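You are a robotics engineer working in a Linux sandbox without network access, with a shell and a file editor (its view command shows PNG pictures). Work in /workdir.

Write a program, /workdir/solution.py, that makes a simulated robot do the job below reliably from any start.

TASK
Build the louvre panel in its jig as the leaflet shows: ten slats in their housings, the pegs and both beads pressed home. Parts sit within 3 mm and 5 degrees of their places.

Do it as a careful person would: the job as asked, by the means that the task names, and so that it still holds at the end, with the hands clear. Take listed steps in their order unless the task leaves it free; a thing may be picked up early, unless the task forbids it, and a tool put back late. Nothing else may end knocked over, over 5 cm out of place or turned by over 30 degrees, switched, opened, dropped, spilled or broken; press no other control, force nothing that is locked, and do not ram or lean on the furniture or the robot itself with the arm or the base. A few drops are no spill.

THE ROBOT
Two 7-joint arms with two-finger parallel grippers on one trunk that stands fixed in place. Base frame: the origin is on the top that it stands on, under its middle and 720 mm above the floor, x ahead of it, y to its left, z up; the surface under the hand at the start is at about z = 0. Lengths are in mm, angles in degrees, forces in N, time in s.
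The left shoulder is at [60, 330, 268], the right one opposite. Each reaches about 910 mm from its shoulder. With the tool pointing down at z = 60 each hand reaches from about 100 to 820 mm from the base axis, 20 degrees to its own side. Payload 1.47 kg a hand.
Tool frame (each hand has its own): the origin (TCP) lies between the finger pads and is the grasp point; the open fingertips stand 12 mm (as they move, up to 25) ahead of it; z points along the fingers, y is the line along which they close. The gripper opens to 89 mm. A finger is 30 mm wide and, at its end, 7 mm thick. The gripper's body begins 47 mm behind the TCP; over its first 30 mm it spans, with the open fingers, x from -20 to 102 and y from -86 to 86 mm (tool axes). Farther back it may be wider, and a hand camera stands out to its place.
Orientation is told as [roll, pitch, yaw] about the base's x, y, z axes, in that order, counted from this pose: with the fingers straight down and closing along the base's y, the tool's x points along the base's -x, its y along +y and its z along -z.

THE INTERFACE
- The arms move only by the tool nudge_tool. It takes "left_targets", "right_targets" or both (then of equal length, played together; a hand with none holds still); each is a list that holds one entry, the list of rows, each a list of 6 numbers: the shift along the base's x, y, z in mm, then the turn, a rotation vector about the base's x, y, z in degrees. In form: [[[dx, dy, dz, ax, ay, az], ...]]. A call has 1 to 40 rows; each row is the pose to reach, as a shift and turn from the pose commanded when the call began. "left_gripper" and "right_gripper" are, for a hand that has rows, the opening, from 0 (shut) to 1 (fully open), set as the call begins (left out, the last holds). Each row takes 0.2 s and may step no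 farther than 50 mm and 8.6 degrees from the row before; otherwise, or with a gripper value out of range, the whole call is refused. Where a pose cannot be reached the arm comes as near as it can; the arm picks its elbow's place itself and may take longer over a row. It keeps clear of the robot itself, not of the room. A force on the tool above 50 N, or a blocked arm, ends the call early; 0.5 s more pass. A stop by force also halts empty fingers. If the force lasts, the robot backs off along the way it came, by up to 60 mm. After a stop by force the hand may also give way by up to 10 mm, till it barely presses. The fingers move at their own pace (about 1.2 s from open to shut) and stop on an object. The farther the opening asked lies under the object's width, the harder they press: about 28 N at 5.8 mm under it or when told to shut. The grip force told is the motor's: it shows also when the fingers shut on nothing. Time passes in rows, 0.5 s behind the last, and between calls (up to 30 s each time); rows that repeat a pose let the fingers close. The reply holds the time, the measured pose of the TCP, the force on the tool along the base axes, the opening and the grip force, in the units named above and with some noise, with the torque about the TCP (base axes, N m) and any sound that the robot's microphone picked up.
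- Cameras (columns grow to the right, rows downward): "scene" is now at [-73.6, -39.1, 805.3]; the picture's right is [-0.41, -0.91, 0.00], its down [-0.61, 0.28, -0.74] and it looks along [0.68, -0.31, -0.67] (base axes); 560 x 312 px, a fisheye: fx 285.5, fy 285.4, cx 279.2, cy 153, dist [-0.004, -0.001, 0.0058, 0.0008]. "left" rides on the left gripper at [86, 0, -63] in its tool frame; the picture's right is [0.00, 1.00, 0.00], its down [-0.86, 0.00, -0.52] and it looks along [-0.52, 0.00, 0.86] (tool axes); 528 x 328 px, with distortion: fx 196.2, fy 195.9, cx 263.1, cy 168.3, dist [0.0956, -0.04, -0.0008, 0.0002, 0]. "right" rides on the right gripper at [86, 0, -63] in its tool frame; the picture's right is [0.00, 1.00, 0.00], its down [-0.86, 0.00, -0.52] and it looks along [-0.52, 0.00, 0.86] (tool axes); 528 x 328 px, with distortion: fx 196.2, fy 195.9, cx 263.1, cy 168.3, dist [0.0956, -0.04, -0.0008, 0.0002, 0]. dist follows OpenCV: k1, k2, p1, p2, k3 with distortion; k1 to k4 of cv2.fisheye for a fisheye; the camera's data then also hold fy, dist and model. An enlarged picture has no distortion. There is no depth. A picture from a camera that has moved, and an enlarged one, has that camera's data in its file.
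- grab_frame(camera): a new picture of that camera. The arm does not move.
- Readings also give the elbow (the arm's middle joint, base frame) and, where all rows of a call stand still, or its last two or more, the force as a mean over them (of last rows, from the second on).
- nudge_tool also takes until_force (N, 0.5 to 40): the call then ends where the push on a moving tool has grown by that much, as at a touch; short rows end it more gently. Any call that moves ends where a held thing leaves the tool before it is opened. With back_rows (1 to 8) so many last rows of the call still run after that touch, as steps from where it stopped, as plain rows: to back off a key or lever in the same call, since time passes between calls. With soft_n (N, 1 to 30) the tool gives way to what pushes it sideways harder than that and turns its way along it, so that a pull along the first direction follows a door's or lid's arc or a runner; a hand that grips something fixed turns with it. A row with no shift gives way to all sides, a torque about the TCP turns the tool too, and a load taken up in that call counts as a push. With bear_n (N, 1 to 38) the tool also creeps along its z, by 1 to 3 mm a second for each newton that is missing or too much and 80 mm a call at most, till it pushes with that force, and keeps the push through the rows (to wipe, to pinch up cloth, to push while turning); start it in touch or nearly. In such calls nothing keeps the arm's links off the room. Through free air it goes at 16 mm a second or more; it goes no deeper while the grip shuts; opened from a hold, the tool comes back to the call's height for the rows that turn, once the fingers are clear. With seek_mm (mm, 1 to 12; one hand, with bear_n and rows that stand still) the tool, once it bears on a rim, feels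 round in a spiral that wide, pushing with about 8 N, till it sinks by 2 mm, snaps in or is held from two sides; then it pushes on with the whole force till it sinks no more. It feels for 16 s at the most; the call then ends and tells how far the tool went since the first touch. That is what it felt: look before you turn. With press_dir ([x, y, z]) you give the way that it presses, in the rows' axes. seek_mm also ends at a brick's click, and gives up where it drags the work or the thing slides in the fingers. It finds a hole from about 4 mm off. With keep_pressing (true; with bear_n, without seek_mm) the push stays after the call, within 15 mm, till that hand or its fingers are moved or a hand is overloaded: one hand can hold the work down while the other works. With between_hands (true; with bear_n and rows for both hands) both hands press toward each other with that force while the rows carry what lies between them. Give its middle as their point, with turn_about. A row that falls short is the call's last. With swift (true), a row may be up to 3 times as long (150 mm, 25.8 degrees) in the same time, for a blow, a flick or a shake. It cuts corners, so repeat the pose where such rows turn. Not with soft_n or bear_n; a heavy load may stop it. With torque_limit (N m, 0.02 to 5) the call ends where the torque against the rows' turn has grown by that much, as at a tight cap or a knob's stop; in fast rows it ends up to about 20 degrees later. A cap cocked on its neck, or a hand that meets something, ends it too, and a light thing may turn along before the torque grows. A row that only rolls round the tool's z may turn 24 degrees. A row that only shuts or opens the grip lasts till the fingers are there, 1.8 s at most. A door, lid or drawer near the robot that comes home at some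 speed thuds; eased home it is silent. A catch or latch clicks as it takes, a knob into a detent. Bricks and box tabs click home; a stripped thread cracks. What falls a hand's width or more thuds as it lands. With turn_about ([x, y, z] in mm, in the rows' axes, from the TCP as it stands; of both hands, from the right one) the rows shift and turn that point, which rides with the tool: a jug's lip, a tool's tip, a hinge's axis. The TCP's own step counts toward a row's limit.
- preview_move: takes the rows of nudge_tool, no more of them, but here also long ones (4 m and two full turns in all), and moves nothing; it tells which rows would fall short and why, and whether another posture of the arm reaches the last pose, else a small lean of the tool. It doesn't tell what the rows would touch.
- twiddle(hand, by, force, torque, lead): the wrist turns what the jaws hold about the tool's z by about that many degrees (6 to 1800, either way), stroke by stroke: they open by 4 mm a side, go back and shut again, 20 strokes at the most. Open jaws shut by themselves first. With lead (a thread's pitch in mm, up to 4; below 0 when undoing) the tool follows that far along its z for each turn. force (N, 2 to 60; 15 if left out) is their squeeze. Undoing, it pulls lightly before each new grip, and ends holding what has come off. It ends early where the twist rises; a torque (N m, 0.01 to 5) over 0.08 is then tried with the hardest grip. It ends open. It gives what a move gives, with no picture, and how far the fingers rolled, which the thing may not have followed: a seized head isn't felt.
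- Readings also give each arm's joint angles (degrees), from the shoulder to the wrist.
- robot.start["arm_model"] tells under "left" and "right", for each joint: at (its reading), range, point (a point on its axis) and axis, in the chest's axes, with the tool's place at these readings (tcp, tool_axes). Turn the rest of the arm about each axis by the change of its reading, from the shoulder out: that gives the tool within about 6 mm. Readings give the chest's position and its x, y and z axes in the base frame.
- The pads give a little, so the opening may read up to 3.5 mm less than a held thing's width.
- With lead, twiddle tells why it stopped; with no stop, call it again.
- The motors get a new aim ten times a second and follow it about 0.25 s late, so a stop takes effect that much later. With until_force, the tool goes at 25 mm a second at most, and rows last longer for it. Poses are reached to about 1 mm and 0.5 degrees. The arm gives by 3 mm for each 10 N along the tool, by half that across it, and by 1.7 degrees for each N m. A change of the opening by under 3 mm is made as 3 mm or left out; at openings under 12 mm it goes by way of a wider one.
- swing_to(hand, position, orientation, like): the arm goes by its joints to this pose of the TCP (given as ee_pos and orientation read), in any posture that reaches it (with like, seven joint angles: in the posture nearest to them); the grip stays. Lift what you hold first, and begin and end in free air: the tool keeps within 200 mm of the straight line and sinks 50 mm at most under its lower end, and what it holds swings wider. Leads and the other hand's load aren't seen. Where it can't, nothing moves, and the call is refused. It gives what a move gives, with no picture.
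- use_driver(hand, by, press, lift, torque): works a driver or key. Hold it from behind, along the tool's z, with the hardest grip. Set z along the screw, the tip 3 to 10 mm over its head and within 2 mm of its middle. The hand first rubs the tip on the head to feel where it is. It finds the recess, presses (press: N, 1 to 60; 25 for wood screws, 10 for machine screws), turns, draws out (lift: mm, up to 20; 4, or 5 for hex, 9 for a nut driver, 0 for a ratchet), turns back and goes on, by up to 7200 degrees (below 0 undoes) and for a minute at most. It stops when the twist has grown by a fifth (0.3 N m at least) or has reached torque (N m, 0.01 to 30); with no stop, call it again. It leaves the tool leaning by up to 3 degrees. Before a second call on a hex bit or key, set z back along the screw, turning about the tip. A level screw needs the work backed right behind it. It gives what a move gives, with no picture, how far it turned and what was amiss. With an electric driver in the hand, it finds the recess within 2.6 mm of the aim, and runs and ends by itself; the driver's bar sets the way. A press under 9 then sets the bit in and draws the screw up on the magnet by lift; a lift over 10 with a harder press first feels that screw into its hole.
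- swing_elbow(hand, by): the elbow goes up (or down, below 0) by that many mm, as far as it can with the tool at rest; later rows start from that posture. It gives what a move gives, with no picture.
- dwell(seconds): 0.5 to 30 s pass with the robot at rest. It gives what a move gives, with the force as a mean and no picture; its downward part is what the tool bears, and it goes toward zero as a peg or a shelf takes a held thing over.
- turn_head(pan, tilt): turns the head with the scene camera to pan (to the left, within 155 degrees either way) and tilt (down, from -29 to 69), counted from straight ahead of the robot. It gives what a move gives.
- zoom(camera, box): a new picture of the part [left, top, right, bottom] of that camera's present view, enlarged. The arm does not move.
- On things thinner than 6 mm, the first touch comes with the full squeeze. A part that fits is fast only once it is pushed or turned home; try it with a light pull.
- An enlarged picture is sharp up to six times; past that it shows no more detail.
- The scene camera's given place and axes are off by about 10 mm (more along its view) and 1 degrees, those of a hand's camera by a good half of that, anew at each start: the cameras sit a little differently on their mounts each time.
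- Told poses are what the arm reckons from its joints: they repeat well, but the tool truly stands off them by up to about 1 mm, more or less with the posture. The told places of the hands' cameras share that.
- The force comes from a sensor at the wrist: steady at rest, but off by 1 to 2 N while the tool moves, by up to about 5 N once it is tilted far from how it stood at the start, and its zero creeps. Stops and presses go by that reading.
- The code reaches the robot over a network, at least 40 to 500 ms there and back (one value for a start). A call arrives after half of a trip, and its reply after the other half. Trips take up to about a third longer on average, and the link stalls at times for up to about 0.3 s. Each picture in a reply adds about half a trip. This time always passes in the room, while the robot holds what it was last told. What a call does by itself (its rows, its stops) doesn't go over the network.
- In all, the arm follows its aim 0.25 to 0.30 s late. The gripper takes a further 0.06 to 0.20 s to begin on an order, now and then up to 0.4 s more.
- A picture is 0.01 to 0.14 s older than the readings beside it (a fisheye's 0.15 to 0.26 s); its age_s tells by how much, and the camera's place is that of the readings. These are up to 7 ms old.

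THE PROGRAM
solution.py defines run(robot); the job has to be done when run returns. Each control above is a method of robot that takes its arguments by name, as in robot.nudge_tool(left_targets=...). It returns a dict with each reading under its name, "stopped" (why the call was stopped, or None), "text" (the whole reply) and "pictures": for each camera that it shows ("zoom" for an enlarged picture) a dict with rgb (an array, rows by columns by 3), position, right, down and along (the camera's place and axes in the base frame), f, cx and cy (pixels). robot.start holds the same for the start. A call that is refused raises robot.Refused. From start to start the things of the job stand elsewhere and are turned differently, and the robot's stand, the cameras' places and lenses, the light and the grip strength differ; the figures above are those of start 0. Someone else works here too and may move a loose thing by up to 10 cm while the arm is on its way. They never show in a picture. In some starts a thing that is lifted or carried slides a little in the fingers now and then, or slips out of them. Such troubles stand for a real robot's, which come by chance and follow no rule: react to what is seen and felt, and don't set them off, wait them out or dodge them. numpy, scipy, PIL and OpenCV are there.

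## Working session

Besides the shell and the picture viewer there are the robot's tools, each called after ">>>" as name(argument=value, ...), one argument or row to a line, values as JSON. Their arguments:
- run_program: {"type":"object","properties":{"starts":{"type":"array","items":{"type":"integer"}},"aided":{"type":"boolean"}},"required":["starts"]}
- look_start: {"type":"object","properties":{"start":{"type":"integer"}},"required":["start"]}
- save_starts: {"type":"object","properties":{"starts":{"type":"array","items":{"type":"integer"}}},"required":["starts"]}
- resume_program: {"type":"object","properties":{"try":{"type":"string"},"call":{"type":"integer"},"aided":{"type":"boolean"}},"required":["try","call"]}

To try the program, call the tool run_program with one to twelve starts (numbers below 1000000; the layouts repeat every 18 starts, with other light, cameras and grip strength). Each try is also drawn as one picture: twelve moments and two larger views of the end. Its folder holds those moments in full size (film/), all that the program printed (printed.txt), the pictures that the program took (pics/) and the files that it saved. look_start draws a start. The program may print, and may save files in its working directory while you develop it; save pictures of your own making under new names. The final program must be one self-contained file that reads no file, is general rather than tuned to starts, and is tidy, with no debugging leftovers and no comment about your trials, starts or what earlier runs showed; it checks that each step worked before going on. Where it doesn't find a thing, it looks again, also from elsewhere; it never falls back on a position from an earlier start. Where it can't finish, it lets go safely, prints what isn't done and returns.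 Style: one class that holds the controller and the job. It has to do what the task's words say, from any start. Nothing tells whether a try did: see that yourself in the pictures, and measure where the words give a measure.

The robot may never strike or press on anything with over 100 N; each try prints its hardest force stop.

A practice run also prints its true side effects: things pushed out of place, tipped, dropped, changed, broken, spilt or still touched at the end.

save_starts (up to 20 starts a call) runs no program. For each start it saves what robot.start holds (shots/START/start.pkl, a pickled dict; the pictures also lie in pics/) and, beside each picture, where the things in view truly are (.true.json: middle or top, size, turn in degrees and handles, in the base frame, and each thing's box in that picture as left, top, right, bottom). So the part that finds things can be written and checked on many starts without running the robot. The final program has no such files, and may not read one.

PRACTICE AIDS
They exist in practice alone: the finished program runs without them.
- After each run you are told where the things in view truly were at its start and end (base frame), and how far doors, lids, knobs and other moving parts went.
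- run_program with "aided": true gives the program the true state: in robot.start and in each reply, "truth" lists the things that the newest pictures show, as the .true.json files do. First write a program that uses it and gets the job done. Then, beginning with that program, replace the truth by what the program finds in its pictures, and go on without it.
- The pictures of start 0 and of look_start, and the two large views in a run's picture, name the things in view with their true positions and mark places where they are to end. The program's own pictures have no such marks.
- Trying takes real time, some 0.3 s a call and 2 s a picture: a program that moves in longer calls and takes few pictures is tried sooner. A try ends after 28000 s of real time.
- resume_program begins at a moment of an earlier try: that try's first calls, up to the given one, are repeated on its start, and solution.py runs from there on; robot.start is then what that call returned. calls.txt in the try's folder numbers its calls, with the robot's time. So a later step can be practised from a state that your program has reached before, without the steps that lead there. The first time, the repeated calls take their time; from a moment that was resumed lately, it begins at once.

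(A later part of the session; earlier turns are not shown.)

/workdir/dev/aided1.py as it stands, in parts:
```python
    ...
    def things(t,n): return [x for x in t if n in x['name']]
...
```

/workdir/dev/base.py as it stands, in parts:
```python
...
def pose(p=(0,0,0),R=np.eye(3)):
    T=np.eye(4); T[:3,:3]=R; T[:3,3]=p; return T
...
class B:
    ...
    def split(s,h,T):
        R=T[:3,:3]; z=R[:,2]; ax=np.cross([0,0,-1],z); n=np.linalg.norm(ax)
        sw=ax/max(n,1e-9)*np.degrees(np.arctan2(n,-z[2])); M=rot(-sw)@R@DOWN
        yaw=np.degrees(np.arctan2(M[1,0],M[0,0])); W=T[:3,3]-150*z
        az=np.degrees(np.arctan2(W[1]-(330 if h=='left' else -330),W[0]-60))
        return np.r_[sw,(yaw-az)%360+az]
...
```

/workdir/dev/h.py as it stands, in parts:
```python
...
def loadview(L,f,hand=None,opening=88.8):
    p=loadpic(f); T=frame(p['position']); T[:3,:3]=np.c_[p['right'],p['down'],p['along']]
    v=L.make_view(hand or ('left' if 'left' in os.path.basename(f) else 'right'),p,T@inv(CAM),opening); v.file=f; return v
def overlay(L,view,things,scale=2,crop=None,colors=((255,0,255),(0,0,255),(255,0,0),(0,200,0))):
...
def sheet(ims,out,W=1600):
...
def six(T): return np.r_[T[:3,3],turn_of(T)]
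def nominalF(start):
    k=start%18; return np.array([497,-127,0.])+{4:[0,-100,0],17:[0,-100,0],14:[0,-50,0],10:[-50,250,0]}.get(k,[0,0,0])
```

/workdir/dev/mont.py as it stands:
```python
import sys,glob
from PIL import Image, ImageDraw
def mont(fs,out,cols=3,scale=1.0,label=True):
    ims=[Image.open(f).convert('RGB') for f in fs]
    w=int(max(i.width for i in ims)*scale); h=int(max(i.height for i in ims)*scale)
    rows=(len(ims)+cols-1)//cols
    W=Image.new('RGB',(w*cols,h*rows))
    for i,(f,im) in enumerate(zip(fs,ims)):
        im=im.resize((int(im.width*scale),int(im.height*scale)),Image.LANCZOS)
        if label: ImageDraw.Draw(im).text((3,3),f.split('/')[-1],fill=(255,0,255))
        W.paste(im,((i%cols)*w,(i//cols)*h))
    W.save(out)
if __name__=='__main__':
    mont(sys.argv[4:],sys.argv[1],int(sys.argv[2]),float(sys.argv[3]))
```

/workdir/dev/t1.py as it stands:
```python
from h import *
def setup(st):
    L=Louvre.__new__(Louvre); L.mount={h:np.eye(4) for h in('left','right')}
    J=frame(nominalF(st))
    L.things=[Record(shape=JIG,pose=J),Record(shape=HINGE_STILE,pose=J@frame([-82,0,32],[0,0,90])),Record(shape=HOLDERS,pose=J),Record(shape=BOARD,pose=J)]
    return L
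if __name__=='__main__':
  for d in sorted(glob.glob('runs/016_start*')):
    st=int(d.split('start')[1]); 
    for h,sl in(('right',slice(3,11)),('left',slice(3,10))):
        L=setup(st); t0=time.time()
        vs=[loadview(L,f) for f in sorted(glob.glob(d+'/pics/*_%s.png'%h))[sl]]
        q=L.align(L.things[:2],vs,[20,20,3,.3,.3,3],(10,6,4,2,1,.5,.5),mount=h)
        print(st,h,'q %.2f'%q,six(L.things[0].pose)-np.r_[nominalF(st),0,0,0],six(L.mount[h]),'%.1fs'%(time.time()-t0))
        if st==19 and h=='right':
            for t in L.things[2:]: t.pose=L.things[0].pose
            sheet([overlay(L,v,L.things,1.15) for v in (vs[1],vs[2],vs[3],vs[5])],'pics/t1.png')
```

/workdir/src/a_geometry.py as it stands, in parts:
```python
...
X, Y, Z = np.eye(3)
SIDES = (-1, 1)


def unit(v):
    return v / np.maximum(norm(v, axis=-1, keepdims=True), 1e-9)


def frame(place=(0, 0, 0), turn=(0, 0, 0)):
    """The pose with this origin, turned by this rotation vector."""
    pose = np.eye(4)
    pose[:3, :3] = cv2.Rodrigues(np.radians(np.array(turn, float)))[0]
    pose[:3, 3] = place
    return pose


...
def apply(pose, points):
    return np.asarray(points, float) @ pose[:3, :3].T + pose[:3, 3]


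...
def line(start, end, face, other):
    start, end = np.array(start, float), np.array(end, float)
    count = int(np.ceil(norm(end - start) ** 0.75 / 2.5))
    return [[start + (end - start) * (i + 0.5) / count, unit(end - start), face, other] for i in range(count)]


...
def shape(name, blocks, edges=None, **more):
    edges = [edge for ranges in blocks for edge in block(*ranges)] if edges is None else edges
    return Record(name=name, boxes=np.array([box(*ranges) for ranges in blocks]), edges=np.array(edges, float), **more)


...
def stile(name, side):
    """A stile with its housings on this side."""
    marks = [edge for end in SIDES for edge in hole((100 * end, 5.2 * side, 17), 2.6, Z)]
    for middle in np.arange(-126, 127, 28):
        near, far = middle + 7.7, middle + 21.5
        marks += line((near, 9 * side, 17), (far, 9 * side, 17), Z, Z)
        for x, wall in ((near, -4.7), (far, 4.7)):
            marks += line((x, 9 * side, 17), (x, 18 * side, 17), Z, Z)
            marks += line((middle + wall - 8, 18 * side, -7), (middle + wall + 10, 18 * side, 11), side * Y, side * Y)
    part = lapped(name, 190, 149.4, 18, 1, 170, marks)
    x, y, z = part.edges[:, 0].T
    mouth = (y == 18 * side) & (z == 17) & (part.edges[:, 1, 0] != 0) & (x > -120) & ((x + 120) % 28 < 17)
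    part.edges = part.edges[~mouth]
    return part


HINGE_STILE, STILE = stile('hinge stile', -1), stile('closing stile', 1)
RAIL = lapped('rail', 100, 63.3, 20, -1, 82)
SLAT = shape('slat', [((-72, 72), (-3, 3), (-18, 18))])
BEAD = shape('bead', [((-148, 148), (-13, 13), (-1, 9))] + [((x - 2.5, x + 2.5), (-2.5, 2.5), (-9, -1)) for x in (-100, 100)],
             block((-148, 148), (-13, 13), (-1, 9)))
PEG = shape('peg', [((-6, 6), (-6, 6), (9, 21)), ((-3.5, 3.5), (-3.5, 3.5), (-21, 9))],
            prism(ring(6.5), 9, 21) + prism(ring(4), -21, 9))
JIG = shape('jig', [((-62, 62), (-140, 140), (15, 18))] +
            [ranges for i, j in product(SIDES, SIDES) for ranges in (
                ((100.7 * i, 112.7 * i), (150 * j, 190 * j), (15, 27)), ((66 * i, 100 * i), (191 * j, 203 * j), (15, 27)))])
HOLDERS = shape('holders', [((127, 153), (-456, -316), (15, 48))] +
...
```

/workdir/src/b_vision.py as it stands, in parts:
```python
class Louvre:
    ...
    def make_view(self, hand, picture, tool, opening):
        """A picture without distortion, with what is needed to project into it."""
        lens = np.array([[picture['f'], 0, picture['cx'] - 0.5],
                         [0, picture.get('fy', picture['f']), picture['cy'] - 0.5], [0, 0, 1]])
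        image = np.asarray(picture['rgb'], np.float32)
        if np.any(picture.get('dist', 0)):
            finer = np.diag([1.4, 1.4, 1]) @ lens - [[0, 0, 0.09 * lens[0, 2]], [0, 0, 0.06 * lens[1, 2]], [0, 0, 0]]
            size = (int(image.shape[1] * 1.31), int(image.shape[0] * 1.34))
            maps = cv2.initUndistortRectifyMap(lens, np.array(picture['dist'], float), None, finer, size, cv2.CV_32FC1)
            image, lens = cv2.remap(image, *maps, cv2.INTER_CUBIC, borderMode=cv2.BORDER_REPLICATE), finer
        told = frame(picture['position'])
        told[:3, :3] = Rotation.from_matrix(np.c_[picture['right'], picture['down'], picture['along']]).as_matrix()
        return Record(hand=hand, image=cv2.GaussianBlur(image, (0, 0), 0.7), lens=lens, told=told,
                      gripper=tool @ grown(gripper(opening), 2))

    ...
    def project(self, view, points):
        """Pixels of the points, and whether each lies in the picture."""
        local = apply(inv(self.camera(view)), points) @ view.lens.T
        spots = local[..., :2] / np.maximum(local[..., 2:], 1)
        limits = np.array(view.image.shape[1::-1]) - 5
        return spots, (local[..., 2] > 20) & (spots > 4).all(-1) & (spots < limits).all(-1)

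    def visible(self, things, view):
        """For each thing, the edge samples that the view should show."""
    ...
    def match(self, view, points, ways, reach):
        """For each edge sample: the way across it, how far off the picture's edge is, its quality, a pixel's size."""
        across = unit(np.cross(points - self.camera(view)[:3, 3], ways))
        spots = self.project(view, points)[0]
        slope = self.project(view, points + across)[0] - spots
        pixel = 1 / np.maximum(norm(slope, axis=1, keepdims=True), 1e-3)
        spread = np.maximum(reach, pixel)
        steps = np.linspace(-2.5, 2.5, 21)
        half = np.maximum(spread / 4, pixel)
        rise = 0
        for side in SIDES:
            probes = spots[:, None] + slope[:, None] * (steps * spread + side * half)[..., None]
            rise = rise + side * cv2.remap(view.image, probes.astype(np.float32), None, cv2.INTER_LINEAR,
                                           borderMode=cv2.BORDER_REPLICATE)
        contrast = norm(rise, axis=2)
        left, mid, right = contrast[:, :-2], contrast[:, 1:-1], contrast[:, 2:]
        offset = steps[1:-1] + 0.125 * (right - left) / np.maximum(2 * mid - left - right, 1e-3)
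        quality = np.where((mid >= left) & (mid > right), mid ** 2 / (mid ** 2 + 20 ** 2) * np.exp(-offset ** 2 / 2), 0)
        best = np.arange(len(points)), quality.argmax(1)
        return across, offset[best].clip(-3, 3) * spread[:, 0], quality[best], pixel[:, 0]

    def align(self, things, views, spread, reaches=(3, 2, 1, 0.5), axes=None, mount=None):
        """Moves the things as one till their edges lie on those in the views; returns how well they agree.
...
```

View /workdir/pics/t1.png

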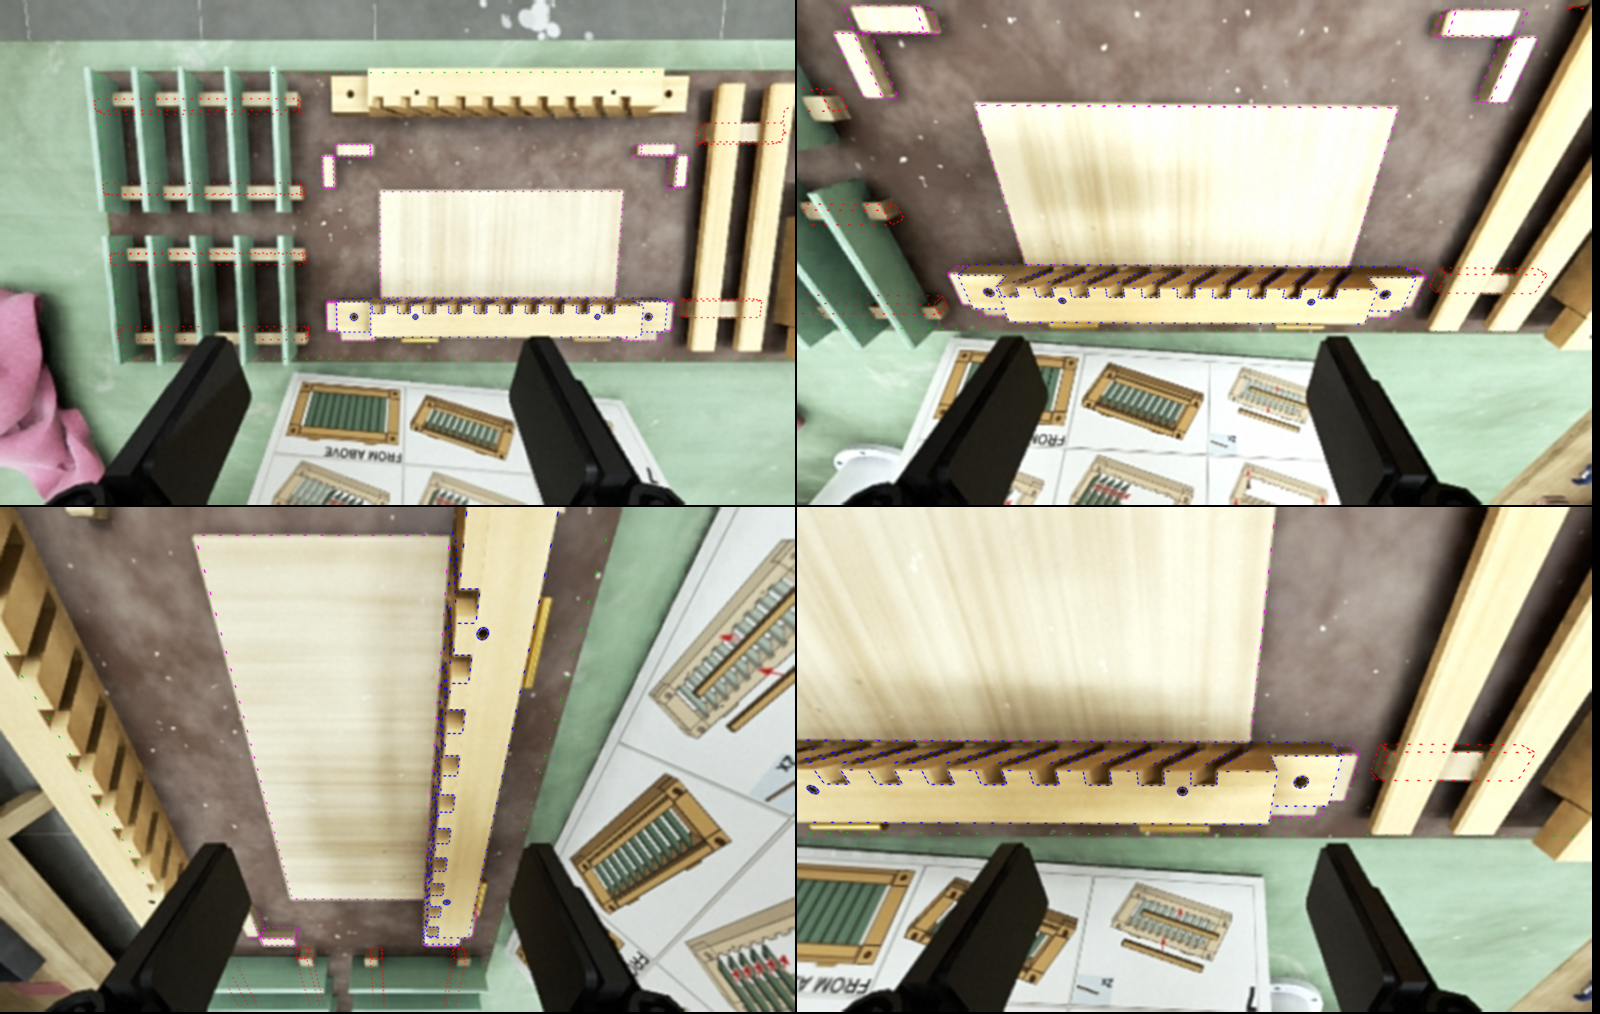

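```bash
cd /workdir; sed -i 's/mid \*\* 2 \/ (mid \*\* 2 + 20 \*\* 2)/mid ** 2 \/ (mid ** 2 + (12 + 16 * reach) ** 2)/' src/b_vision.py; cat > dev/t2.py <<'EOF'
from t1 import *
for d in sorted(glob.glob('runs/016_start*')):
    st=int(d.split('start')[1]); 
    for h,sl in(('right',slice(3,11)),('left',slice(3,10))):
        L=setup(st); t0=time.time()
        vs=[loadview(L,f) for f in sorted(glob.glob(d+'/pics/*_%s.png'%h))[sl]]
        q=L.align(L.things[:1],vs,[20,20,1,.1,.1,3],(12,8,5,3),mount=h)
        L.things[1].pose=L.things[0].pose@frame([-82,0,32],[0,0,90])
        q=L.align(L.things[:2],vs,[20,20,1,.1,.1,3],(3,2,1,.5,.5),mount=h)
        print(st,h,'q %.2f'%q,six(L.things[0].pose)-np.r_[nominalF(st),0,0,0],six(L.mount[h]),'%.1fs'%(time.time()-t0))
EOF
python3 dev/t2.py
```

```text
0 right q 0.63 [-0.46 -1.12 -0.83 -0.05  0.21  0.02] [-1.91  2.28  6.3  -0.11 -0.31  0.09] 0.4s
0 left q 0.59 [-0.78  0.19 -1.34  0.04  0.35 -0.01] [-1.38  1.6   3.41 -0.03  0.34  0.23] 0.4s
10 right q 0.66 [ 0.74  0.45 -0.48  0.09  0.19 -0.15] [-11.06  -7.61   2.61   0.12  -0.02  -0.02] 0.4s
10 left q 0.64 [ 0.24 -0.78 -0.22 -0.05  0.05 -0.25] [ 0.63  0.37  1.62 -0.08 -0.51  0.17] 0.4s
11 right q 0.57 [-0.91 -0.64 -0.72 -0.09  0.29  0.19] [ 1.42 -3.18  1.22  0.2   0.45 -0.58] 0.4s
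11 left q 0.61 [-0.18 -0.72 -1.39 -0.09  0.25 -0.02] [ 2.91 -4.4   6.1  -0.33 -0.67  0.22] 0.3s
16 right q 0.28 [ 0.1  -0.28  0.77 -0.07 -0.07  0.09] [ 0.12  0.49 -1.49  0.05  0.   -0.02] 0.3s
16 left q 0.65 [ 0.05 -0.19 -1.47 -0.09  0.17  0.2 ] [-2.44 -6.43  8.54 -0.08  0.52 -0.05] 0.3s
17 right q 0.19 [ 0.16 -0.23 -1.76  0.01  0.02 -0.05] [-0.03 -1.85  0.35 -0.22 -0.04 -0.04] 0.3s
17 left q 0.59 [ 0.46  0.44 -0.39  0.04  0.27 -0.01] [-5.51 -1.24  1.26 -0.06 -0.76 -0.77] 0.4s
19 right q 0.63 [ 0.26 -0.86  0.04 -0.05  0.16  0.08] [ 5.69 -0.95  4.92 -0.26  0.02 -0.16] 0.4s
19 left q 0.63 [-0.02 -0.32 -0.84 -0.07  0.25 -0.01] [ 2.11  1.28  2.25  0.06 -0.95  0.02] 0.3s
24 right q 0.59 [-0.23  0.5   0.45  0.03  0.01 -0.02] [ 2.63 -3.69  3.72 -0.48  0.38  0.13] 0.4s
24 left q 0.33 [-0.02 -0.09 -1.94 -0.05  0.12  0.48] [ 2.01 -0.82  1.21  0.11 -0.07 -0.59] 0.3s
25 right q 0.00 [ 0.12  1.   -0.28  0.05  0.02 -0.02] [-0.5   0.28 -2.02  0.17 -0.29  0.2 ] 0.2s
25 left q 0.60 [ 0.51  1.08 -2.84 -0.05  0.08 -0.09] [-3.22  3.46 16.89 -0.4   0.   -0.23] 0.3s
30 right q 0.62 [ 0.05 -0.21 -1.28  0.01  0.16  0.02] [ 1.2  -3.5  -3.18 -0.42  0.08  0.18] 0.3s
30 left q 0.59 [ 0.23  0.11 -0.9  -0.07  0.19  0.04] [-1.97 -3.35  1.24  0.6   0.22 -0.03] 0.3s
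5 right q 0.00 [ 0.35 -0.36 -0.99 -0.    0.01  0.01] [-0.71  0.82 -1.2   0.06  0.49  0.2 ] 0.3s
5 left q 0.27 [ 0.2  -0.07  0.68  0.02  0.01 -0.01] [ 0.03  0.9  -0.98  0.2  -0.04  0.04] 0.3s
```

```bash
cd /workdir; sed -i 's/gripper=tool @ grown(gripper(opening), 2))/gripper=tool @ grown(gripper(opening)[:-1], 2))/' src/b_vision.py; python3 dev/t2.py; python3 dev/t1.py | awk '{print $1,$2,$4}' | tr '\n' ';'
```

```text
0 right q 0.63 [-0.46 -1.12 -0.83 -0.05  0.21  0.02] [-1.91  2.28  6.3  -0.11 -0.31  0.09] 0.4s
0 left q 0.59 [-0.78  0.19 -1.34  0.04  0.35 -0.01] [-1.38  1.6   3.41 -0.03  0.34  0.23] 0.4s
10 right q 0.66 [ 0.74  0.45 -0.48  0.09  0.19 -0.15] [-11.06  -7.61   2.61   0.12  -0.02  -0.02] 0.4s
10 left q 0.64 [ 0.24 -0.78 -0.22 -0.05  0.05 -0.25] [ 0.63  0.37  1.62 -0.08 -0.51  0.17] 0.4s
11 right q 0.57 [-0.91 -0.64 -0.72 -0.09  0.29  0.19] [ 1.42 -3.18  1.22  0.2   0.45 -0.58] 0.4s
11 left q 0.61 [-0.18 -0.72 -1.39 -0.09  0.25 -0.02] [ 2.91 -4.4   6.1  -0.33 -0.67  0.22] 0.3s
16 right q 0.63 [-1.19 -0.83 -0.98 -0.08  0.17  0.01] [  4.24   4.5  -13.18   0.21  -0.52   0.22] 0.4s
16 left q 0.65 [ 0.05 -0.19 -1.47 -0.09  0.17  0.2 ] [-2.44 -6.43  8.54 -0.08  0.52 -0.05] 0.3s
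17 right q 0.55 [ 0.63  0.13 -0.52  0.13  0.17 -0.03] [-0.01  3.86 -1.22 -1.13 -0.14 -0.12] 0.4s
17 left q 0.59 [ 0.46  0.44 -0.39  0.04  0.27 -0.01] [-5.51 -1.24  1.26 -0.06 -0.76 -0.77] 0.3s
19 right q 0.63 [ 0.26 -0.86  0.04 -0.05  0.16  0.08] [ 5.69 -0.95  4.92 -0.26  0.02 -0.16] 0.4s
19 left q 0.63 [-0.02 -0.32 -0.84 -0.07  0.25 -0.01] [ 2.11  1.28  2.25  0.06 -0.95  0.02] 0.3s
24 right q 0.59 [-0.23  0.5   0.45  0.03  0.01 -0.02] [ 2.63 -3.69  3.72 -0.48  0.38  0.13] 0.4s
24 left q 0.64 [-0.44  0.12 -0.32  0.01  0.12  0.08] [ 1.58 -5.91 -5.06 -0.48  0.1  -0.11] 0.3s
25 right q 0.61 [-0.04  1.15 -0.07 -0.07  0.17  0.11] [-0.79  0.68 -1.55  0.24 -0.23  0.09] 0.4s
25 left q 0.60 [ 0.51  1.08 -2.84 -0.05  0.08 -0.09] [-3.22  3.46 16.89 -0.4   0.   -0.23] 0.3s
30 right q 0.65 [ 0.06 -0.33 -1.17  0.01  0.26  0.02] [ 1.2  -3.24 -3.81 -0.37  0.15  0.17] 0.4s
30 left q 0.59 [ 0.23  0.11 -0.9  -0.07  0.19  0.04] [-1.97 -3.35  1.24  0.6   0.22 -0.03] 0.3s
5 right q 0.60 [-0.04 -0.32 -0.5  -0.07  0.13  0.07] [-1.34  1.68 -1.61  0.18  0.6   0.21] 0.4s
5 left q 0.61 [-0.53  1.11 -3.25 -0.01  0.5   0.05] [  0.69  -0.52 -10.46   0.13  -0.01   0.47] 0.3s
0 right 0.63;0 left 0.60;10 right 0.66;10 left 0.64;11 right 0.57;11 left 0.61;16 right 0.63;16 left 0.65;17 right 0.56;17 left 0.59;19 right 0.64;19 left 0.63;24 right 0.59;24 left 0.64;25 right 0.61;25 left 0.61;30 right 0.65;30 left 0.59;5 right 0.60;5 left 0.61;
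```

```bash
cd /workdir; cat > dev/t3.py <<'EOF'
from t1 import *
from collections import defaultdict
def residuals(L,things,vs,acc,reach=.7,cid=0):
    for v in vs:
        for t,e in zip(things,L.visible(things,v)):
            if not len(e): continue
            P=apply(t.pose,e[:,0]); W=e[:,1]@t.pose[:3,:3].T
            across,miss,q,px=L.match(v,P,W,reach)
            g=v.image.mean(2)
            s=[cv2.remap(g,L.project(v,P+across*(miss+k*2.5*px)[:,None])[0][None].astype(np.float32),None,1)[0] for k in(-1,1)]
            pol=np.sign(s[0]-s[1]); hi=np.maximum(s[0],s[1])
            al=across@t.pose[:3,:3]
            for i in range(len(e)):
                if q[i]<.15: continue
                w=unit(e[i,1]); w=w*np.sign(w[np.argmax(abs(w))]); foot=e[i,0]-w*(w@e[i,0])
                acc[(t.shape.name,tuple(np.round(w,1)+0),tuple(np.round(foot,1)+0))].append([*al[i],miss[i],q[i],px[i],pol[i],hi[i],cid])
def report(acc,minn=60):
    keys=[k for k in acc if len(acc[k])>=minn]; R=[];M=[];Wt=[]
    for j,k in enumerate(keys):
        a=np.array(acc[k]); r=np.zeros((len(a),3*len(keys)+2)); r[:,3*j:3*j+3]=a[:,:3]; r[:,-1]=a[:,5]*a[:,6]; r[:,-2]=a[:,5]*a[:,6]*(a[:,7]>240); R.append(r); M.append(a[:,3]); Wt.append(a[:,4]/(a[:,5]**2+.3))
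    R,M,Wt=map(np.concatenate,(R,M,Wt)); x=np.linalg.solve((R.T*Wt)@R+np.eye(R.shape[1])*3,(R.T*Wt)@M)
    print('bloom px: saturated extra %.2f, base %.2f'%(x[-2],x[-1]))
    for j,k in sorted(enumerate(keys),key=lambda a:a[1]):
        if abs(x[3*j:3*j+3]).max()>.3: print(k[0],np.array(k[1]),np.array(k[2]),len(acc[k]),'q%.2f'%np.mean([r[4] for r in acc[k]]),x[3*j:3*j+3])
if __name__=='__main__':
  acc=defaultdict(list)
  for d in sorted(glob.glob('runs/016_start*')):
    st=int(d.split('start')[1]); 
    for h,sl in(('right',slice(3,11)),('left',slice(3,10))):
        L=setup(st)
        vs=[loadview(L,f) for f in sorted(glob.glob(d+'/pics/*_%s.png'%h))[sl]]
        q=L.align(L.things[:2],vs,[20,20,.1,.02,.02,3],(10,6,4,2,1,.5,.5),mount=h)
        L.align(L.things[1:2],vs,[1,1,0,0,0,.2],(1,.5))
        if h=='right': print(st,six(inv(L.things[0].pose)@L.things[1].pose))
        for t in L.things[2:]: t.pose=L.things[0].pose
        residuals(L,L.things[:2],vs,acc)
  report(acc,200)
EOF
python3 dev/t3.py
```

```text
0 [-81.99  -0.06  32.     0.     0.    89.99]
10 [-82.07  -0.02  32.     0.     0.    90.01]
11 [-82.    -0.01  32.     0.     0.    89.99]
16 [-82.03   0.01  32.    -0.    -0.    90.  ]
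17 [-82.     0.06  32.     0.     0.    90.04]
19 [-82.    -0.02  32.    -0.     0.    90.  ]
24 [-82.04  -0.05  32.    -0.     0.    90.  ]
25 [-82.02   0.    32.     0.     0.    89.98]
30 [-82.01  -0.01  32.    -0.    -0.    89.99]
5 [-82.01  -0.04  32.     0.     0.    89.99]
bloom px: saturated extra 0.02, base -0.07
hinge stile [0. 0. 1.] [-190.  -18.    0.] 297 q0.56 [-0.21  0.4   0.  ]
hinge stile [0. 0. 1.] [149.4 -18.    0. ] 362 q0.64 [ 0.41  0.05 -0.  ]
hinge stile [0. 1. 0.] [-190.    0.    0.] 311 q0.44 [0.75 0.   1.33]
hinge stile [0. 1. 0.] [-118.3    0.    17. ] 373 q0.73 [ 0.35  0.   -0.48]
hinge stile [0. 1. 0.] [-90.3   0.   17. ] 435 q0.77 [ 0.36 -0.   -0.32]
hinge stile [0. 1. 0.] [-62.3   0.   17. ] 443 q0.79 [ 0.38 -0.   -0.35]
hinge stile [0. 1. 0.] [-34.3   0.   17. ] 443 q0.78 [ 0.41 -0.   -0.36]
hinge stile [0. 1. 0.] [-6.3  0.  17. ] 431 q0.76 [ 0.49 -0.   -0.39]
hinge stile [0. 1. 0.] [21.7  0.  17. ] 433 q0.78 [ 0.5   0.   -0.35]
hinge stile [0. 1. 0.] [49.7  0.  17. ] 436 q0.79 [ 0.5 -0.  -0.3]
hinge stile [0. 1. 0.] [77.7  0.  17. ] 441 q0.80 [ 0.48  0.   -0.28]
hinge stile [0. 1. 0.] [105.7   0.   17. ] 403 q0.80 [ 0.45 -0.   -0.23]
hinge stile [0. 1. 0.] [133.7   0.   17. ] 355 q0.82 [ 0.43 -0.   -0.22]
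hinge stile [0. 1. 0.] [149.4   0.   17. ] 470 q0.59 [ 0.35 -0.   -0.12]
hinge stile [0. 1. 0.] [190.   0.   0.] 441 q0.44 [-0.63  0.    1.13]
hinge stile [0.7 0.  0.7] [-61.1 -18.   61.1] 208 q0.56 [-0.38  0.    0.38]
hinge stile [0.7 0.  0.7] [-61.1 -18.   61.2] 292 q0.60 [-0.49 -0.01  0.49]
hinge stile [0.7 0.  0.7] [-51.8 -18.   51.9] 352 q0.67 [-0.31 -0.09  0.31]
hinge stile [0.7 0.  0.7] [-47.1 -18.   47.2] 431 q0.58 [-0.45 -0.05  0.45]
hinge stile [0.7 0.  0.7] [-33.1 -18.   33.2] 438 q0.60 [-0.49 -0.07  0.49]
hinge stile [0.7 0.  0.7] [-19.2 -18.   19.2] 295 q0.56 [-0.51 -0.09  0.51]
hinge stile [0.7 0.  0.7] [-19.1 -18.   19.2] 203 q0.58 [-0.47 -0.06  0.47]
hinge stile [0.7 0.  0.7] [ -5.2 -18.    5.2] 224 q0.63 [-0.5  -0.15  0.5 ]
hinge stile [0.7 0.  0.7] [  8.8 -18.   -8.9] 303 q0.65 [-0.34  0.05  0.34]
hinge stile [0.7 0.  0.7] [  8.8 -18.   -8.8] 209 q0.61 [-0.45 -0.04  0.45]
hinge stile [0.7 0.  0.7] [ 22.8 -18.  -22.8] 402 q0.67 [-0.46 -0.07  0.46]
hinge stile [0.7 0.  0.7] [ 36.8 -18.  -36.8] 316 q0.66 [-0.4  -0.06  0.4 ]
hinge stile [0.7 0.  0.7] [ 60.1 -18.  -60.1] 218 q0.65 [ 0.36  0.42 -0.36]
hinge stile [1. 0. 0.] [  0. -18. -17.] 4201 q0.71 [-0.   -0.46  1.26]
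hinge stile [1. 0. 0.] [  0. -18.   0.] 1354 q0.82 [-0.   -0.26 -0.55]
hinge stile [1. 0. 0.] [  0. -18.  17.] 1636 q0.80 [ 0.   -0.17 -0.6 ]
hinge stile [1. 0. 0.] [ 0. -9. 17.] 4173 q0.79 [-0.   -0.   -0.45]
hinge stile [1. 0. 0.] [ 0.  -7.8 17. ] 275 q0.84 [ 0.    0.56 -0.34]
hinge stile [1. 0. 0.] [ 0.  -2.6 17. ] 272 q0.90 [-0.   -0.09 -0.34]
hinge stile [1. 0. 0.] [ 0. 18. 17.] 3667 q0.88 [ 0.    0.25 -0.39]
jig [0. 0. 1.] [  66. -191.    0.] 206 q0.47 [ 0.26 -0.77  0.  ]
jig [0. 0. 1.] [ 66. 191.   0.] 213 q0.52 [0.22 0.9  0.  ]
jig [0. 0. 1.] [100.7 190.    0. ] 204 q0.50 [ 0.11  1.2  -0.  ]
jig [0. 1. 0.] [-112.7    0.    27. ] 1130 q0.74 [ 0.01 -0.   -0.91]
jig [0. 1. 0.] [-100.    0.   27.] 426 q0.85 [-0.48  0.   -0.86]
jig [0. 1. 0.] [-66.   0.  15.] 299 q0.39 [-0.77 -0.   -0.05]
jig [0. 1. 0.] [-66.   0.  27.] 476 q0.81 [-0.27 -0.   -1.03]
jig [0. 1. 0.] [-62.   0.  18.] 4035 q0.67 [-0.34 -0.    0.62]
jig [0. 1. 0.] [62.  0. 15.] 487 q0.43 [ 0.91 -0.    0.06]
jig [0. 1. 0.] [62.  0. 18.] 2568 q0.49 [ 1.14 -0.    0.1 ]
jig [0. 1. 0.] [66.  0. 15.] 286 q0.46 [ 0.71 -0.    0.13]
jig [0. 1. 0.] [66.  0. 27.] 527 q0.80 [ 0.26 -0.   -1.13]
jig [0. 1. 0.] [100.   0.  27.] 498 q0.86 [ 0.26 -0.   -0.32]
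jig [0. 1. 0.] [100.7   0.   15. ] 901 q0.55 [0.31 0.   0.73]
jig [0. 1. 0.] [100.7   0.   27. ] 989 q0.67 [-0.37  0.   -1.08]
jig [0. 1. 0.] [112.7   0.   27. ] 889 q0.76 [-0.27  0.   -0.49]
jig [1. 0. 0.] [   0. -203.   27.] 1094 q0.69 [0.   0.77 0.04]
jig [1. 0. 0.] [   0. -191.   15.] 297 q0.41 [ 0.   -0.52 -0.36]
jig [1. 0. 0.] [   0. -191.   27.] 470 q0.49 [-0.    0.45 -0.97]
jig [1. 0. 0.] [  0. 191.  15.] 459 q0.60 [-0.    0.03  0.52]
jig [1. 0. 0.] [  0. 191.  27.] 544 q0.42 [ 0.   -0.8  -0.82]
jig [1. 0. 0.] [  0. 203.  27.] 1099 q0.68 [-0.   -0.67 -0.13]
```

```bash
cd /workdir; python3 - <<'EOF'
s=open('src/a_geometry.py').read()
s=s.replace("""    for middle in np.arange(-126, 127, 28):
        near, far = middle + 7.7, middle + 21.5
""","""    for middle in HOUSINGS:
        near, far = middle + 9.9, middle + 23.2
""").replace("line((middle + wall - 8, 18 * side, -7), (middle + wall + 10, 18 * side, 11), side * Y, side * Y)","line((middle + wall - 7, 18 * side, -7), (middle + wall + 11, 18 * side, 11), side * Y, side * Y)")
s=s.replace("SIDES = (-1, 1)\n","SIDES = (-1, 1)\nHOUSINGS = -127.7 + 28 * np.arange(10)\n")
s=s.replace("((-62, 62), (-140, 140), (15, 18))","((-63, 63), (-140, 140), (15, 18))").replace("((100.7 * i, 112.7 * i), (150 * j, 190 * j), (15, 27)), ((66 * i, 100 * i), (191 * j, 203 * j), (15, 27))","((100.6 * i, 112.6 * i), (150 * j, 190 * j), (15, 26.3)), ((66 * i, 100 * i), (190.6 * j, 202.6 * j), (15, 26.3))")
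open('src/a_geometry.py','w').write(s)
EOF
cat > dev/t4.py <<'EOF'
from t3 import *
def calibrated(d,hands=('right','left')):
    st=int(d.split('start')[1]); L=setup(st); V={}
    for h,sl in(('right',slice(3,11)),('left',slice(3,10))):
        fs=sorted(glob.glob(d+'/pics/*_%s.png'%h)); V[h]=fs
        if h in hands: L.align(L.things[:2],[loadview(L,f) for f in fs[sl]],[20,20,.05,.02,.02,3],(10,6,4,2,1,.5,.5),mount=h)
    for t in L.things[2:]: t.pose=L.things[0].pose
    J=L.things[0].pose
    mk=lambda s,p,yaw=0: Record(shape=s,pose=J@frame(p,[0,0,yaw]))
    L.parts=[mk(STILE,[163,0,32],90)]+[mk(RAIL,[-30,y,32]) for y in(-353,-425)]+[mk(BEAD,[25,y,26]) for y in(-236,-290)]+[mk(PEG,[140,-332-36*i,39]) for i in range(4)]+[mk(SLAT,[x,245+47*i,33]) for x in(-60,110) for i in range(5)]
    L.things+=L.parts
    return L,V
if __name__=='__main__':
  acc=defaultdict(list)
  for d in sorted(glob.glob('runs/016_start*')):
    L,V=calibrated(d); J=L.things[0].pose
    vr=[loadview(L,f) for f in V['right'][1:5]]; vl=[loadview(L,f) for f in V['left'][1:4]]
    out=[]
    for p in L.parts:
        vs=vl if p.shape is SLAT else vr; P=p.pose
        q=L.align([p],vs,[3,3,1,1,1,2],(2,1,.5)); out.append('%s %.2f %s'%(p.shape.name[:4],q,np.round(six(p.pose@inv(P))[3:],1) if 0 else np.round(p.pose[:3,3]-P[:3,3],1)))
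        if q>.45: residuals(L,[p],vs,acc)
    if d[-2:] in('19','24'): print(d,'; '.join(out))
    else: print(d,' '.join(o.split()[1] for o in out))
    residuals(L,L.things[2:4],vr+vl,acc,2)
    if d.endswith('24'): sheet([overlay(L,vr[1],L.things[2:],2.2)[50:800,300:1400],overlay(L,vl[1],L.things[2:],2.2)[50:800,450:940]],'pics/t4.png')
  report(acc,100)
EOF
python3 dev/t4.py
```

```text
runs/016_start0 0.12 0.16 0.73 0.69 0.69 0.63 0.60 0.59 0.58 0.69 0.74 0.74 0.74 0.71 0.68 0.65 0.72 0.73 0.69
runs/016_start10 0.61 0.83 0.14 0.70 0.72 0.66 0.64 0.64 0.67 0.67 0.72 0.66 0.71 0.54 0.77 0.79 0.78 0.75 0.74
runs/016_start11 0.54 0.71 0.17 0.63 0.64 0.61 0.54 0.53 0.53 0.76 0.73 0.76 0.74 0.72 0.75 0.74 0.75 0.75 0.69
runs/016_start16 0.65 0.71 0.16 0.72 0.71 0.66 0.64 0.64 0.63 0.76 0.77 0.82 0.77 0.74 0.78 0.79 0.79 0.76 0.73
runs/016_start17 0.54 0.80 0.13 0.61 0.66 0.63 0.56 0.62 0.53 0.75 0.74 0.74 0.73 0.80 0.75 0.75 0.72 0.75 0.75
runs/016_start19 clos 0.61 [ 0.3 -0.9 -0.3]; rail 0.77 [ 0.1 -1.3 -0.7]; rail 0.18 [ 0.8  1.7 -0.2]; bead 0.70 [-0.  -1.  -2.3]; bead 0.68 [ 0.2 -1.3 -2.3]; peg 0.64 [ 0.1 -0.7 -1.6]; peg 0.63 [ 0.1 -0.3 -1.5]; peg 0.63 [ 0.3 -0.6 -1.8]; peg 0.62 [ 0.3 -0.9 -1.7]; slat 0.78 [-0.4 -0.1 -1.5]; slat 0.75 [-0.3 -0.1 -1.5]; slat 0.76 [-0.3 -0.2 -1.4]; slat 0.74 [-0.  -0.  -1.4]; slat 0.72 [-0.2 -0.1 -1.6]; slat 0.76 [-0.3 -0.3 -1.4]; slat 0.75 [ 0.1 -0.5 -1.4]; slat 0.76 [ 0.1 -0.4 -1.4]; slat 0.76 [-0.3 -0.1 -1.4]; slat 0.70 [-0.3 -0.2 -1.6]
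runs/016_start24 clos 0.59 [0.1 0.  0.3]; rail 0.75 [-0.4  0.4 -0.6]; rail 0.15 [ 1.1  0.9 -0.8]; bead 0.67 [-0.2  0.2 -1.8]; bead 0.66 [-0.2  0.1 -1.7]; peg 0.65 [-0.8  0.1 -1.2]; peg 0.59 [-0.5 -0.  -0.1]; peg 0.60 [-0.6  0.1 -0. ]; peg 0.61 [-0.6 -0.   0.6]; slat 0.78 [-0.2 -0.1 -1.5]; slat 0.75 [ 0.1  0.  -1.5]; slat 0.81 [ 0.1 -0.3 -1.5]; slat 0.75 [ 0.  -0.2 -1.5]; slat 0.72 [-0.1 -0.2 -1.6]; slat 0.77 [ 0.2 -0.3 -1.3]; slat 0.75 [ 0.1 -0.3 -1.4]; slat 0.75 [ 0.1 -0.1 -1.5]; slat 0.76 [-0.2 -0.1 -1.4]; slat 0.71 [-0.1 -0.2 -1.5]
runs/016_start25 0.63 0.72 0.12 0.57 0.72 0.66 0.61 0.61 0.61 0.79 0.78 0.80 0.77 0.75 0.74 0.70 0.75 0.73 0.66
runs/016_start30 0.16 0.72 0.79 0.71 0.72 0.67 0.65 0.66 0.65 0.73 0.74 0.78 0.72 0.71 0.73 0.74 0.76 0.74 0.71
runs/016_start5 0.59 0.74 0.18 0.64 0.67 0.63 0.63 0.63 0.64 0.72 0.71 0.73 0.64 0.67 0.69 0.65 0.67 0.63 0.66
bloom px: saturated extra 0.01, base -0.29
bead [0. 1. 0.] [-148.    0.    9.] 250 q0.91 [-0.32 -0.    0.22]
bead [0. 1. 0.] [148.   0.   9.] 358 q0.88 [ 0.37 -0.    0.02]
bead [1. 0. 0.] [  0. -13.   9.] 2105 q0.84 [-0.   -0.71 -0.11]
bead [1. 0. 0.] [ 0. 13.  9.] 2129 q0.85 [-0.    0.62 -0.1 ]
board [0. 1. 0.] [-140.    0.   15.] 328 q0.26 [-1.32 -0.    0.67]
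board [0. 1. 0.] [193.   0.  15.] 1906 q0.51 [-0.1   0.    2.25]
board [1. 0. 0.] [   0. -460.    0.] 267 q0.49 [ 0.   -0.01  1.01]
board [1. 0. 0.] [   0. -460.   15.] 516 q0.50 [-0.   -0.05 -0.86]
board [1. 0. 0.] [  0. 457.   0.] 273 q0.36 [-0.    0.8  -0.56]
board [1. 0. 0.] [  0. 457.  15.] 615 q0.39 [-0.    1.36 -0.92]
closing stile [0. 1. 0.] [-190.    0.    0.] 186 q0.90 [-0.56  0.    0.2 ]
closing stile [0. 1. 0.] [-149.4    0.    17. ] 167 q0.77 [-0.55  0.   -0.09]
closing stile [0.7 0.  0.7] [-66.2  18.   66.2] 105 q0.59 [ 0.32 -0.2  -0.32]
closing stile [0.7 0.  0.7] [-61.5  18.   61.5] 105 q0.51 [-0.61  0.3   0.61]
closing stile [1. 0. 0.] [  0. -18.   0.] 290 q0.90 [-0.   -0.31  0.32]
closing stile [1. 0. 0.] [  0. -18.  17.] 714 q0.85 [-0.   -0.08  0.54]
closing stile [1. 0. 0.] [ 0.  9. 17.] 671 q0.73 [0.   0.34 0.1 ]
closing stile [1. 0. 0.] [  0.  18. -17.] 560 q0.62 [-0.    0.35 -0.13]
closing stile [1. 0. 0.] [ 0. 18.  0.] 334 q0.81 [-0.    0.8  -0.13]
closing stile [1. 0. 0.] [ 0. 18. 17.] 307 q0.78 [-0.    0.66 -0.13]
holders [0. 0. 1.] [ 127. -456.    0.] 154 q0.43 [ 0.71 -1.07  0.  ]
holders [0. 0. 1.] [ 127. -316.    0.] 164 q0.46 [0.24 0.53 0.  ]
holders [0. 1. 0.] [-99.   0.  27.] 335 q0.26 [-2.02 -0.    0.59]
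holders [0. 1. 0.] [-85.   0.  25.] 173 q0.76 [-0.85 -0.   -0.22]
holders [0. 1. 0.] [-65.   0.  15.] 179 q0.47 [-1.3   0.    0.25]
holders [0. 1. 0.] [-65.   0.  25.] 178 q0.78 [ 0.43  0.   -0.5 ]
holders [0. 1. 0.] [-21.   0.  27.] 390 q0.26 [ 2.38 -0.   -0.22]
holders [0. 1. 0.] [71.  0. 27.] 283 q0.21 [-2.57  0.   -0.36]
holders [0. 1. 0.] [115.   0.  15.] 191 q0.60 [ 0.91 -0.    0.25]
holders [0. 1. 0.] [115.   0.  25.] 183 q0.75 [-0.76  0.   -0.64]
holders [0. 1. 0.] [127.   0.  48.] 537 q0.75 [-0.16  0.   -1.63]
holders [0. 1. 0.] [135.   0.  25.] 182 q0.79 [ 0.39  0.   -0.12]
holders [0. 1. 0.] [149.   0.  27.] 501 q0.26 [ 2.18 -0.    0.78]
holders [0. 1. 0.] [153.   0.  48.] 537 q0.74 [ 1.04  0.   -0.72]
holders [1. 0. 0.] [   0. -456.   48.] 135 q0.55 [-0.   -0.77  0.15]
holders [1. 0. 0.] [   0. -316.   48.] 162 q0.81 [0.   0.41 0.53]
holders [1. 0. 0.] [   0. -306.   25.] 151 q0.58 [-0.    0.47  0.21]
holders [1. 0. 0.] [   0. -220.   15.] 125 q0.28 [-0.   -0.49 -0.37]
holders [1. 0. 0.] [   0. -220.   25.] 200 q0.43 [ 0.   -0.93 -0.13]
holders [1. 0. 0.] [  0. 228.  15.] 238 q0.40 [-0.    0.86 -0.64]
holders [1. 0. 0.] [  0. 228.  27.] 371 q0.67 [-0.   -0.78 -0.36]
holders [1. 0. 0.] [  0. 450.  27.] 185 q0.69 [-0.    0.51 -0.81]
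peg [-0.6  0.8  0. ] [-5.3 -3.5 21. ] 120 q0.70 [ 0.38  0.25 -0.42]
peg [-0.6  0.8  0. ] [ 5.3  3.5 21. ] 121 q0.80 [-0.35 -0.24 -0.98]
peg [-0.2  1.   0. ] [ 6.3  1.2 21. ] 119 q0.73 [-0.73 -0.15 -0.32]
peg [0. 0. 1.] [-6.  -2.5  0. ] 143 q0.90 [ 0.47  0.23 -0.  ]
peg [0.2 1.  0. ] [ 6.3 -1.2 21. ] 116 q0.68 [-0.67  0.13 -0.56]
peg [0.6 0.8 0. ] [ 5.3 -3.5 21. ] 115 q0.68 [-0.42  0.28 -0.59]
peg [ 0.8 -0.6  0. ] [-3.5 -5.3 21. ] 116 q0.64 [ 0.37  0.55 -0.53]
peg [ 0.8 -0.6  0. ] [ 3.5  5.3 21. ] 112 q0.67 [-0.17 -0.26 -1.16]
peg [0.8 0.6 0. ] [-3.5  5.3 21. ] 105 q0.66 [ 0.23 -0.35 -0.12]
peg [0.8 0.6 0. ] [ 3.5 -5.3 21. ] 111 q0.71 [-0.23  0.35 -0.59]
peg [ 1.  -0.2  0. ] [-1.2 -6.3 21. ] 110 q0.61 [ 0.11  0.54 -0.61]
peg [ 1.  -0.2  0. ] [ 1.2  6.3 21. ] 106 q0.64 [-0.09 -0.45 -0.34]
peg [1.  0.2 0. ] [-1.2  6.3 21. ] 106 q0.63 [ 0.09 -0.47 -0.17]
peg [1.  0.2 0. ] [ 1.2 -6.3 21. ] 111 q0.65 [-0.06  0.3  -0.75]
rail [0. 1. 0.] [-100.    0.   17.] 198 q0.84 [-0.39 -0.    0.22]
rail [0. 1. 0.] [100.   0.  17.] 238 q0.90 [ 0.53 -0.    0.09]
rail [1. 0. 0.] [  0. -20.  17.] 719 q0.88 [ 0.   -0.35 -0.34]
rail [1. 0. 0.] [  0.  20. -17.] 182 q0.48 [0.   0.21 0.98]
rail [1. 0. 0.] [ 0. 20.  0.] 272 q0.66 [ 0.   -0.55 -0.38]
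rail [1. 0. 0.] [ 0. 20. 17.] 710 q0.90 [-0.    0.41 -0.29]
slat [0. 1. 0.] [-72.   0.  18.] 460 q0.71 [-0.69 -0.    0.13]
slat [0. 1. 0.] [72.  0. 18.] 551 q0.69 [0.53 0.   0.24]
slat [1. 0. 0.] [  0.  -3. -18.] 226 q0.61 [-0.   -0.04  0.84]
slat [1. 0. 0.] [ 0. -3. 18.] 4788 q0.88 [ 0.   -0.52 -0.18]
slat [1. 0. 0.] [  0.   3. -18.] 205 q0.55 [-0.   -0.16  0.33]
slat [1. 0. 0.] [ 0.  3. 18.] 4810 q0.87 [-0.    0.53 -0.15]
```

View /workdir/pics/t4.png

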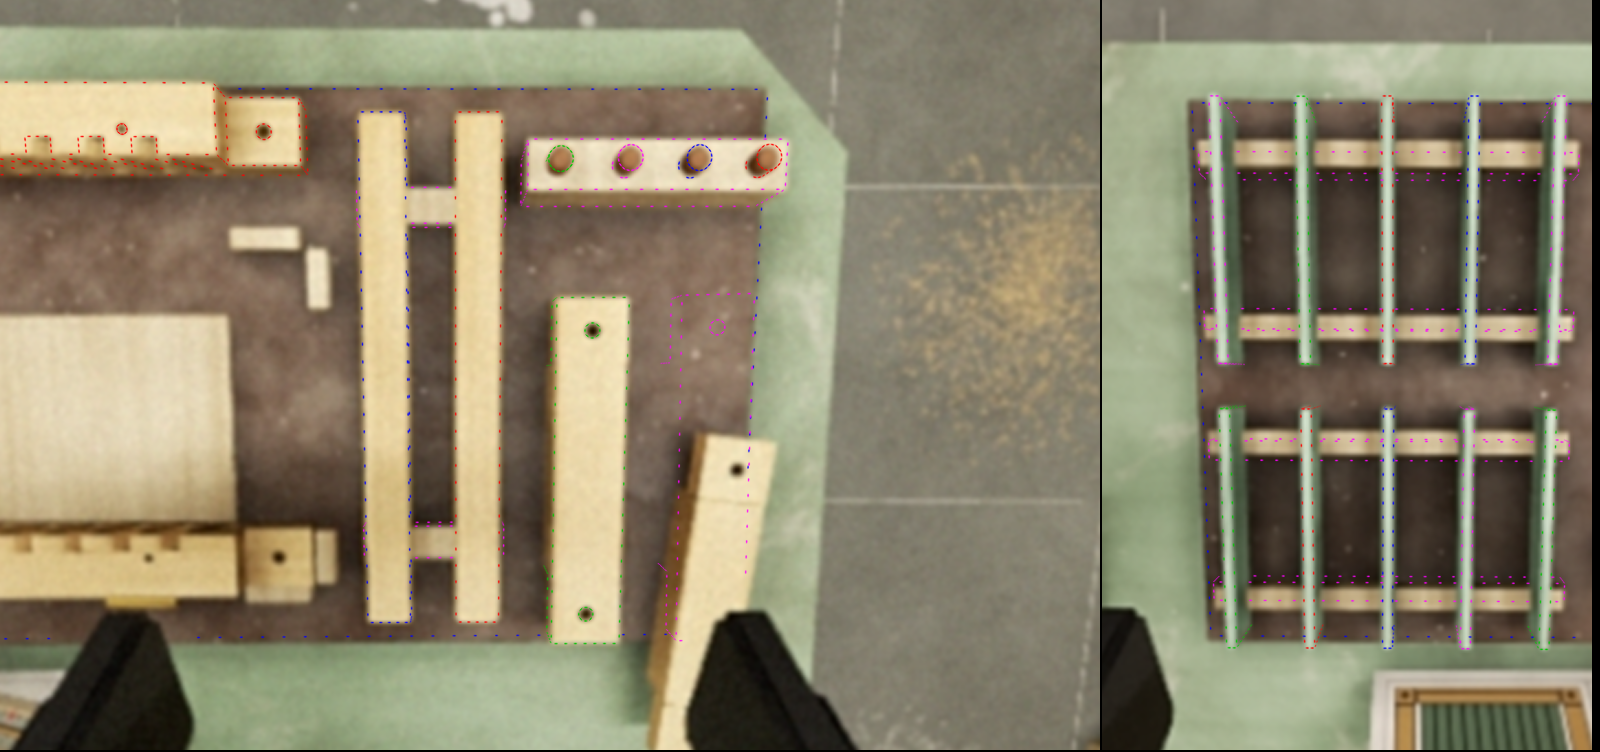

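```bash
cd /workdir; ls runs/016_start24/pics/*_left.png | xargs -n1 basename | tr '\n' ' '; python3 dev/mont.py pics/m2.png 3 1.0 runs/007_start1/pics/06[12]_zoom.png runs/007_start1/pics/069_zoom.png $(ls runs/016_start24/pics/*_left.png | sed -n '11,16p')
```

```text
000_left.png 035_left.png 038_left.png 040_left.png 042_left.png 045_left.png 049_left.png 051_left.png 054_left.png 056_left.png 210_left.png 212_left.png 219_left.png 223_left.png 227_left.png 229_left.png 236_left.png 240_left.png 245_left.png 247_left.png 253_left.png 258_left.png 262_left.png 264_left.png 270_left.png 275_left.png 279_left.png 281_left.png 287_left.png 292_left.png 296_left.png 298_left.png 304_left.png 309_left.png 313_left.png 315_left.png 321_left.png 326_left.png 330_left.png 332_left.png 338_left.png 343_left.png 347_left.png 349_left.png 355_left.png 360_left.png 364_left.png 366_left.png 372_left.png 377_left.png 
```

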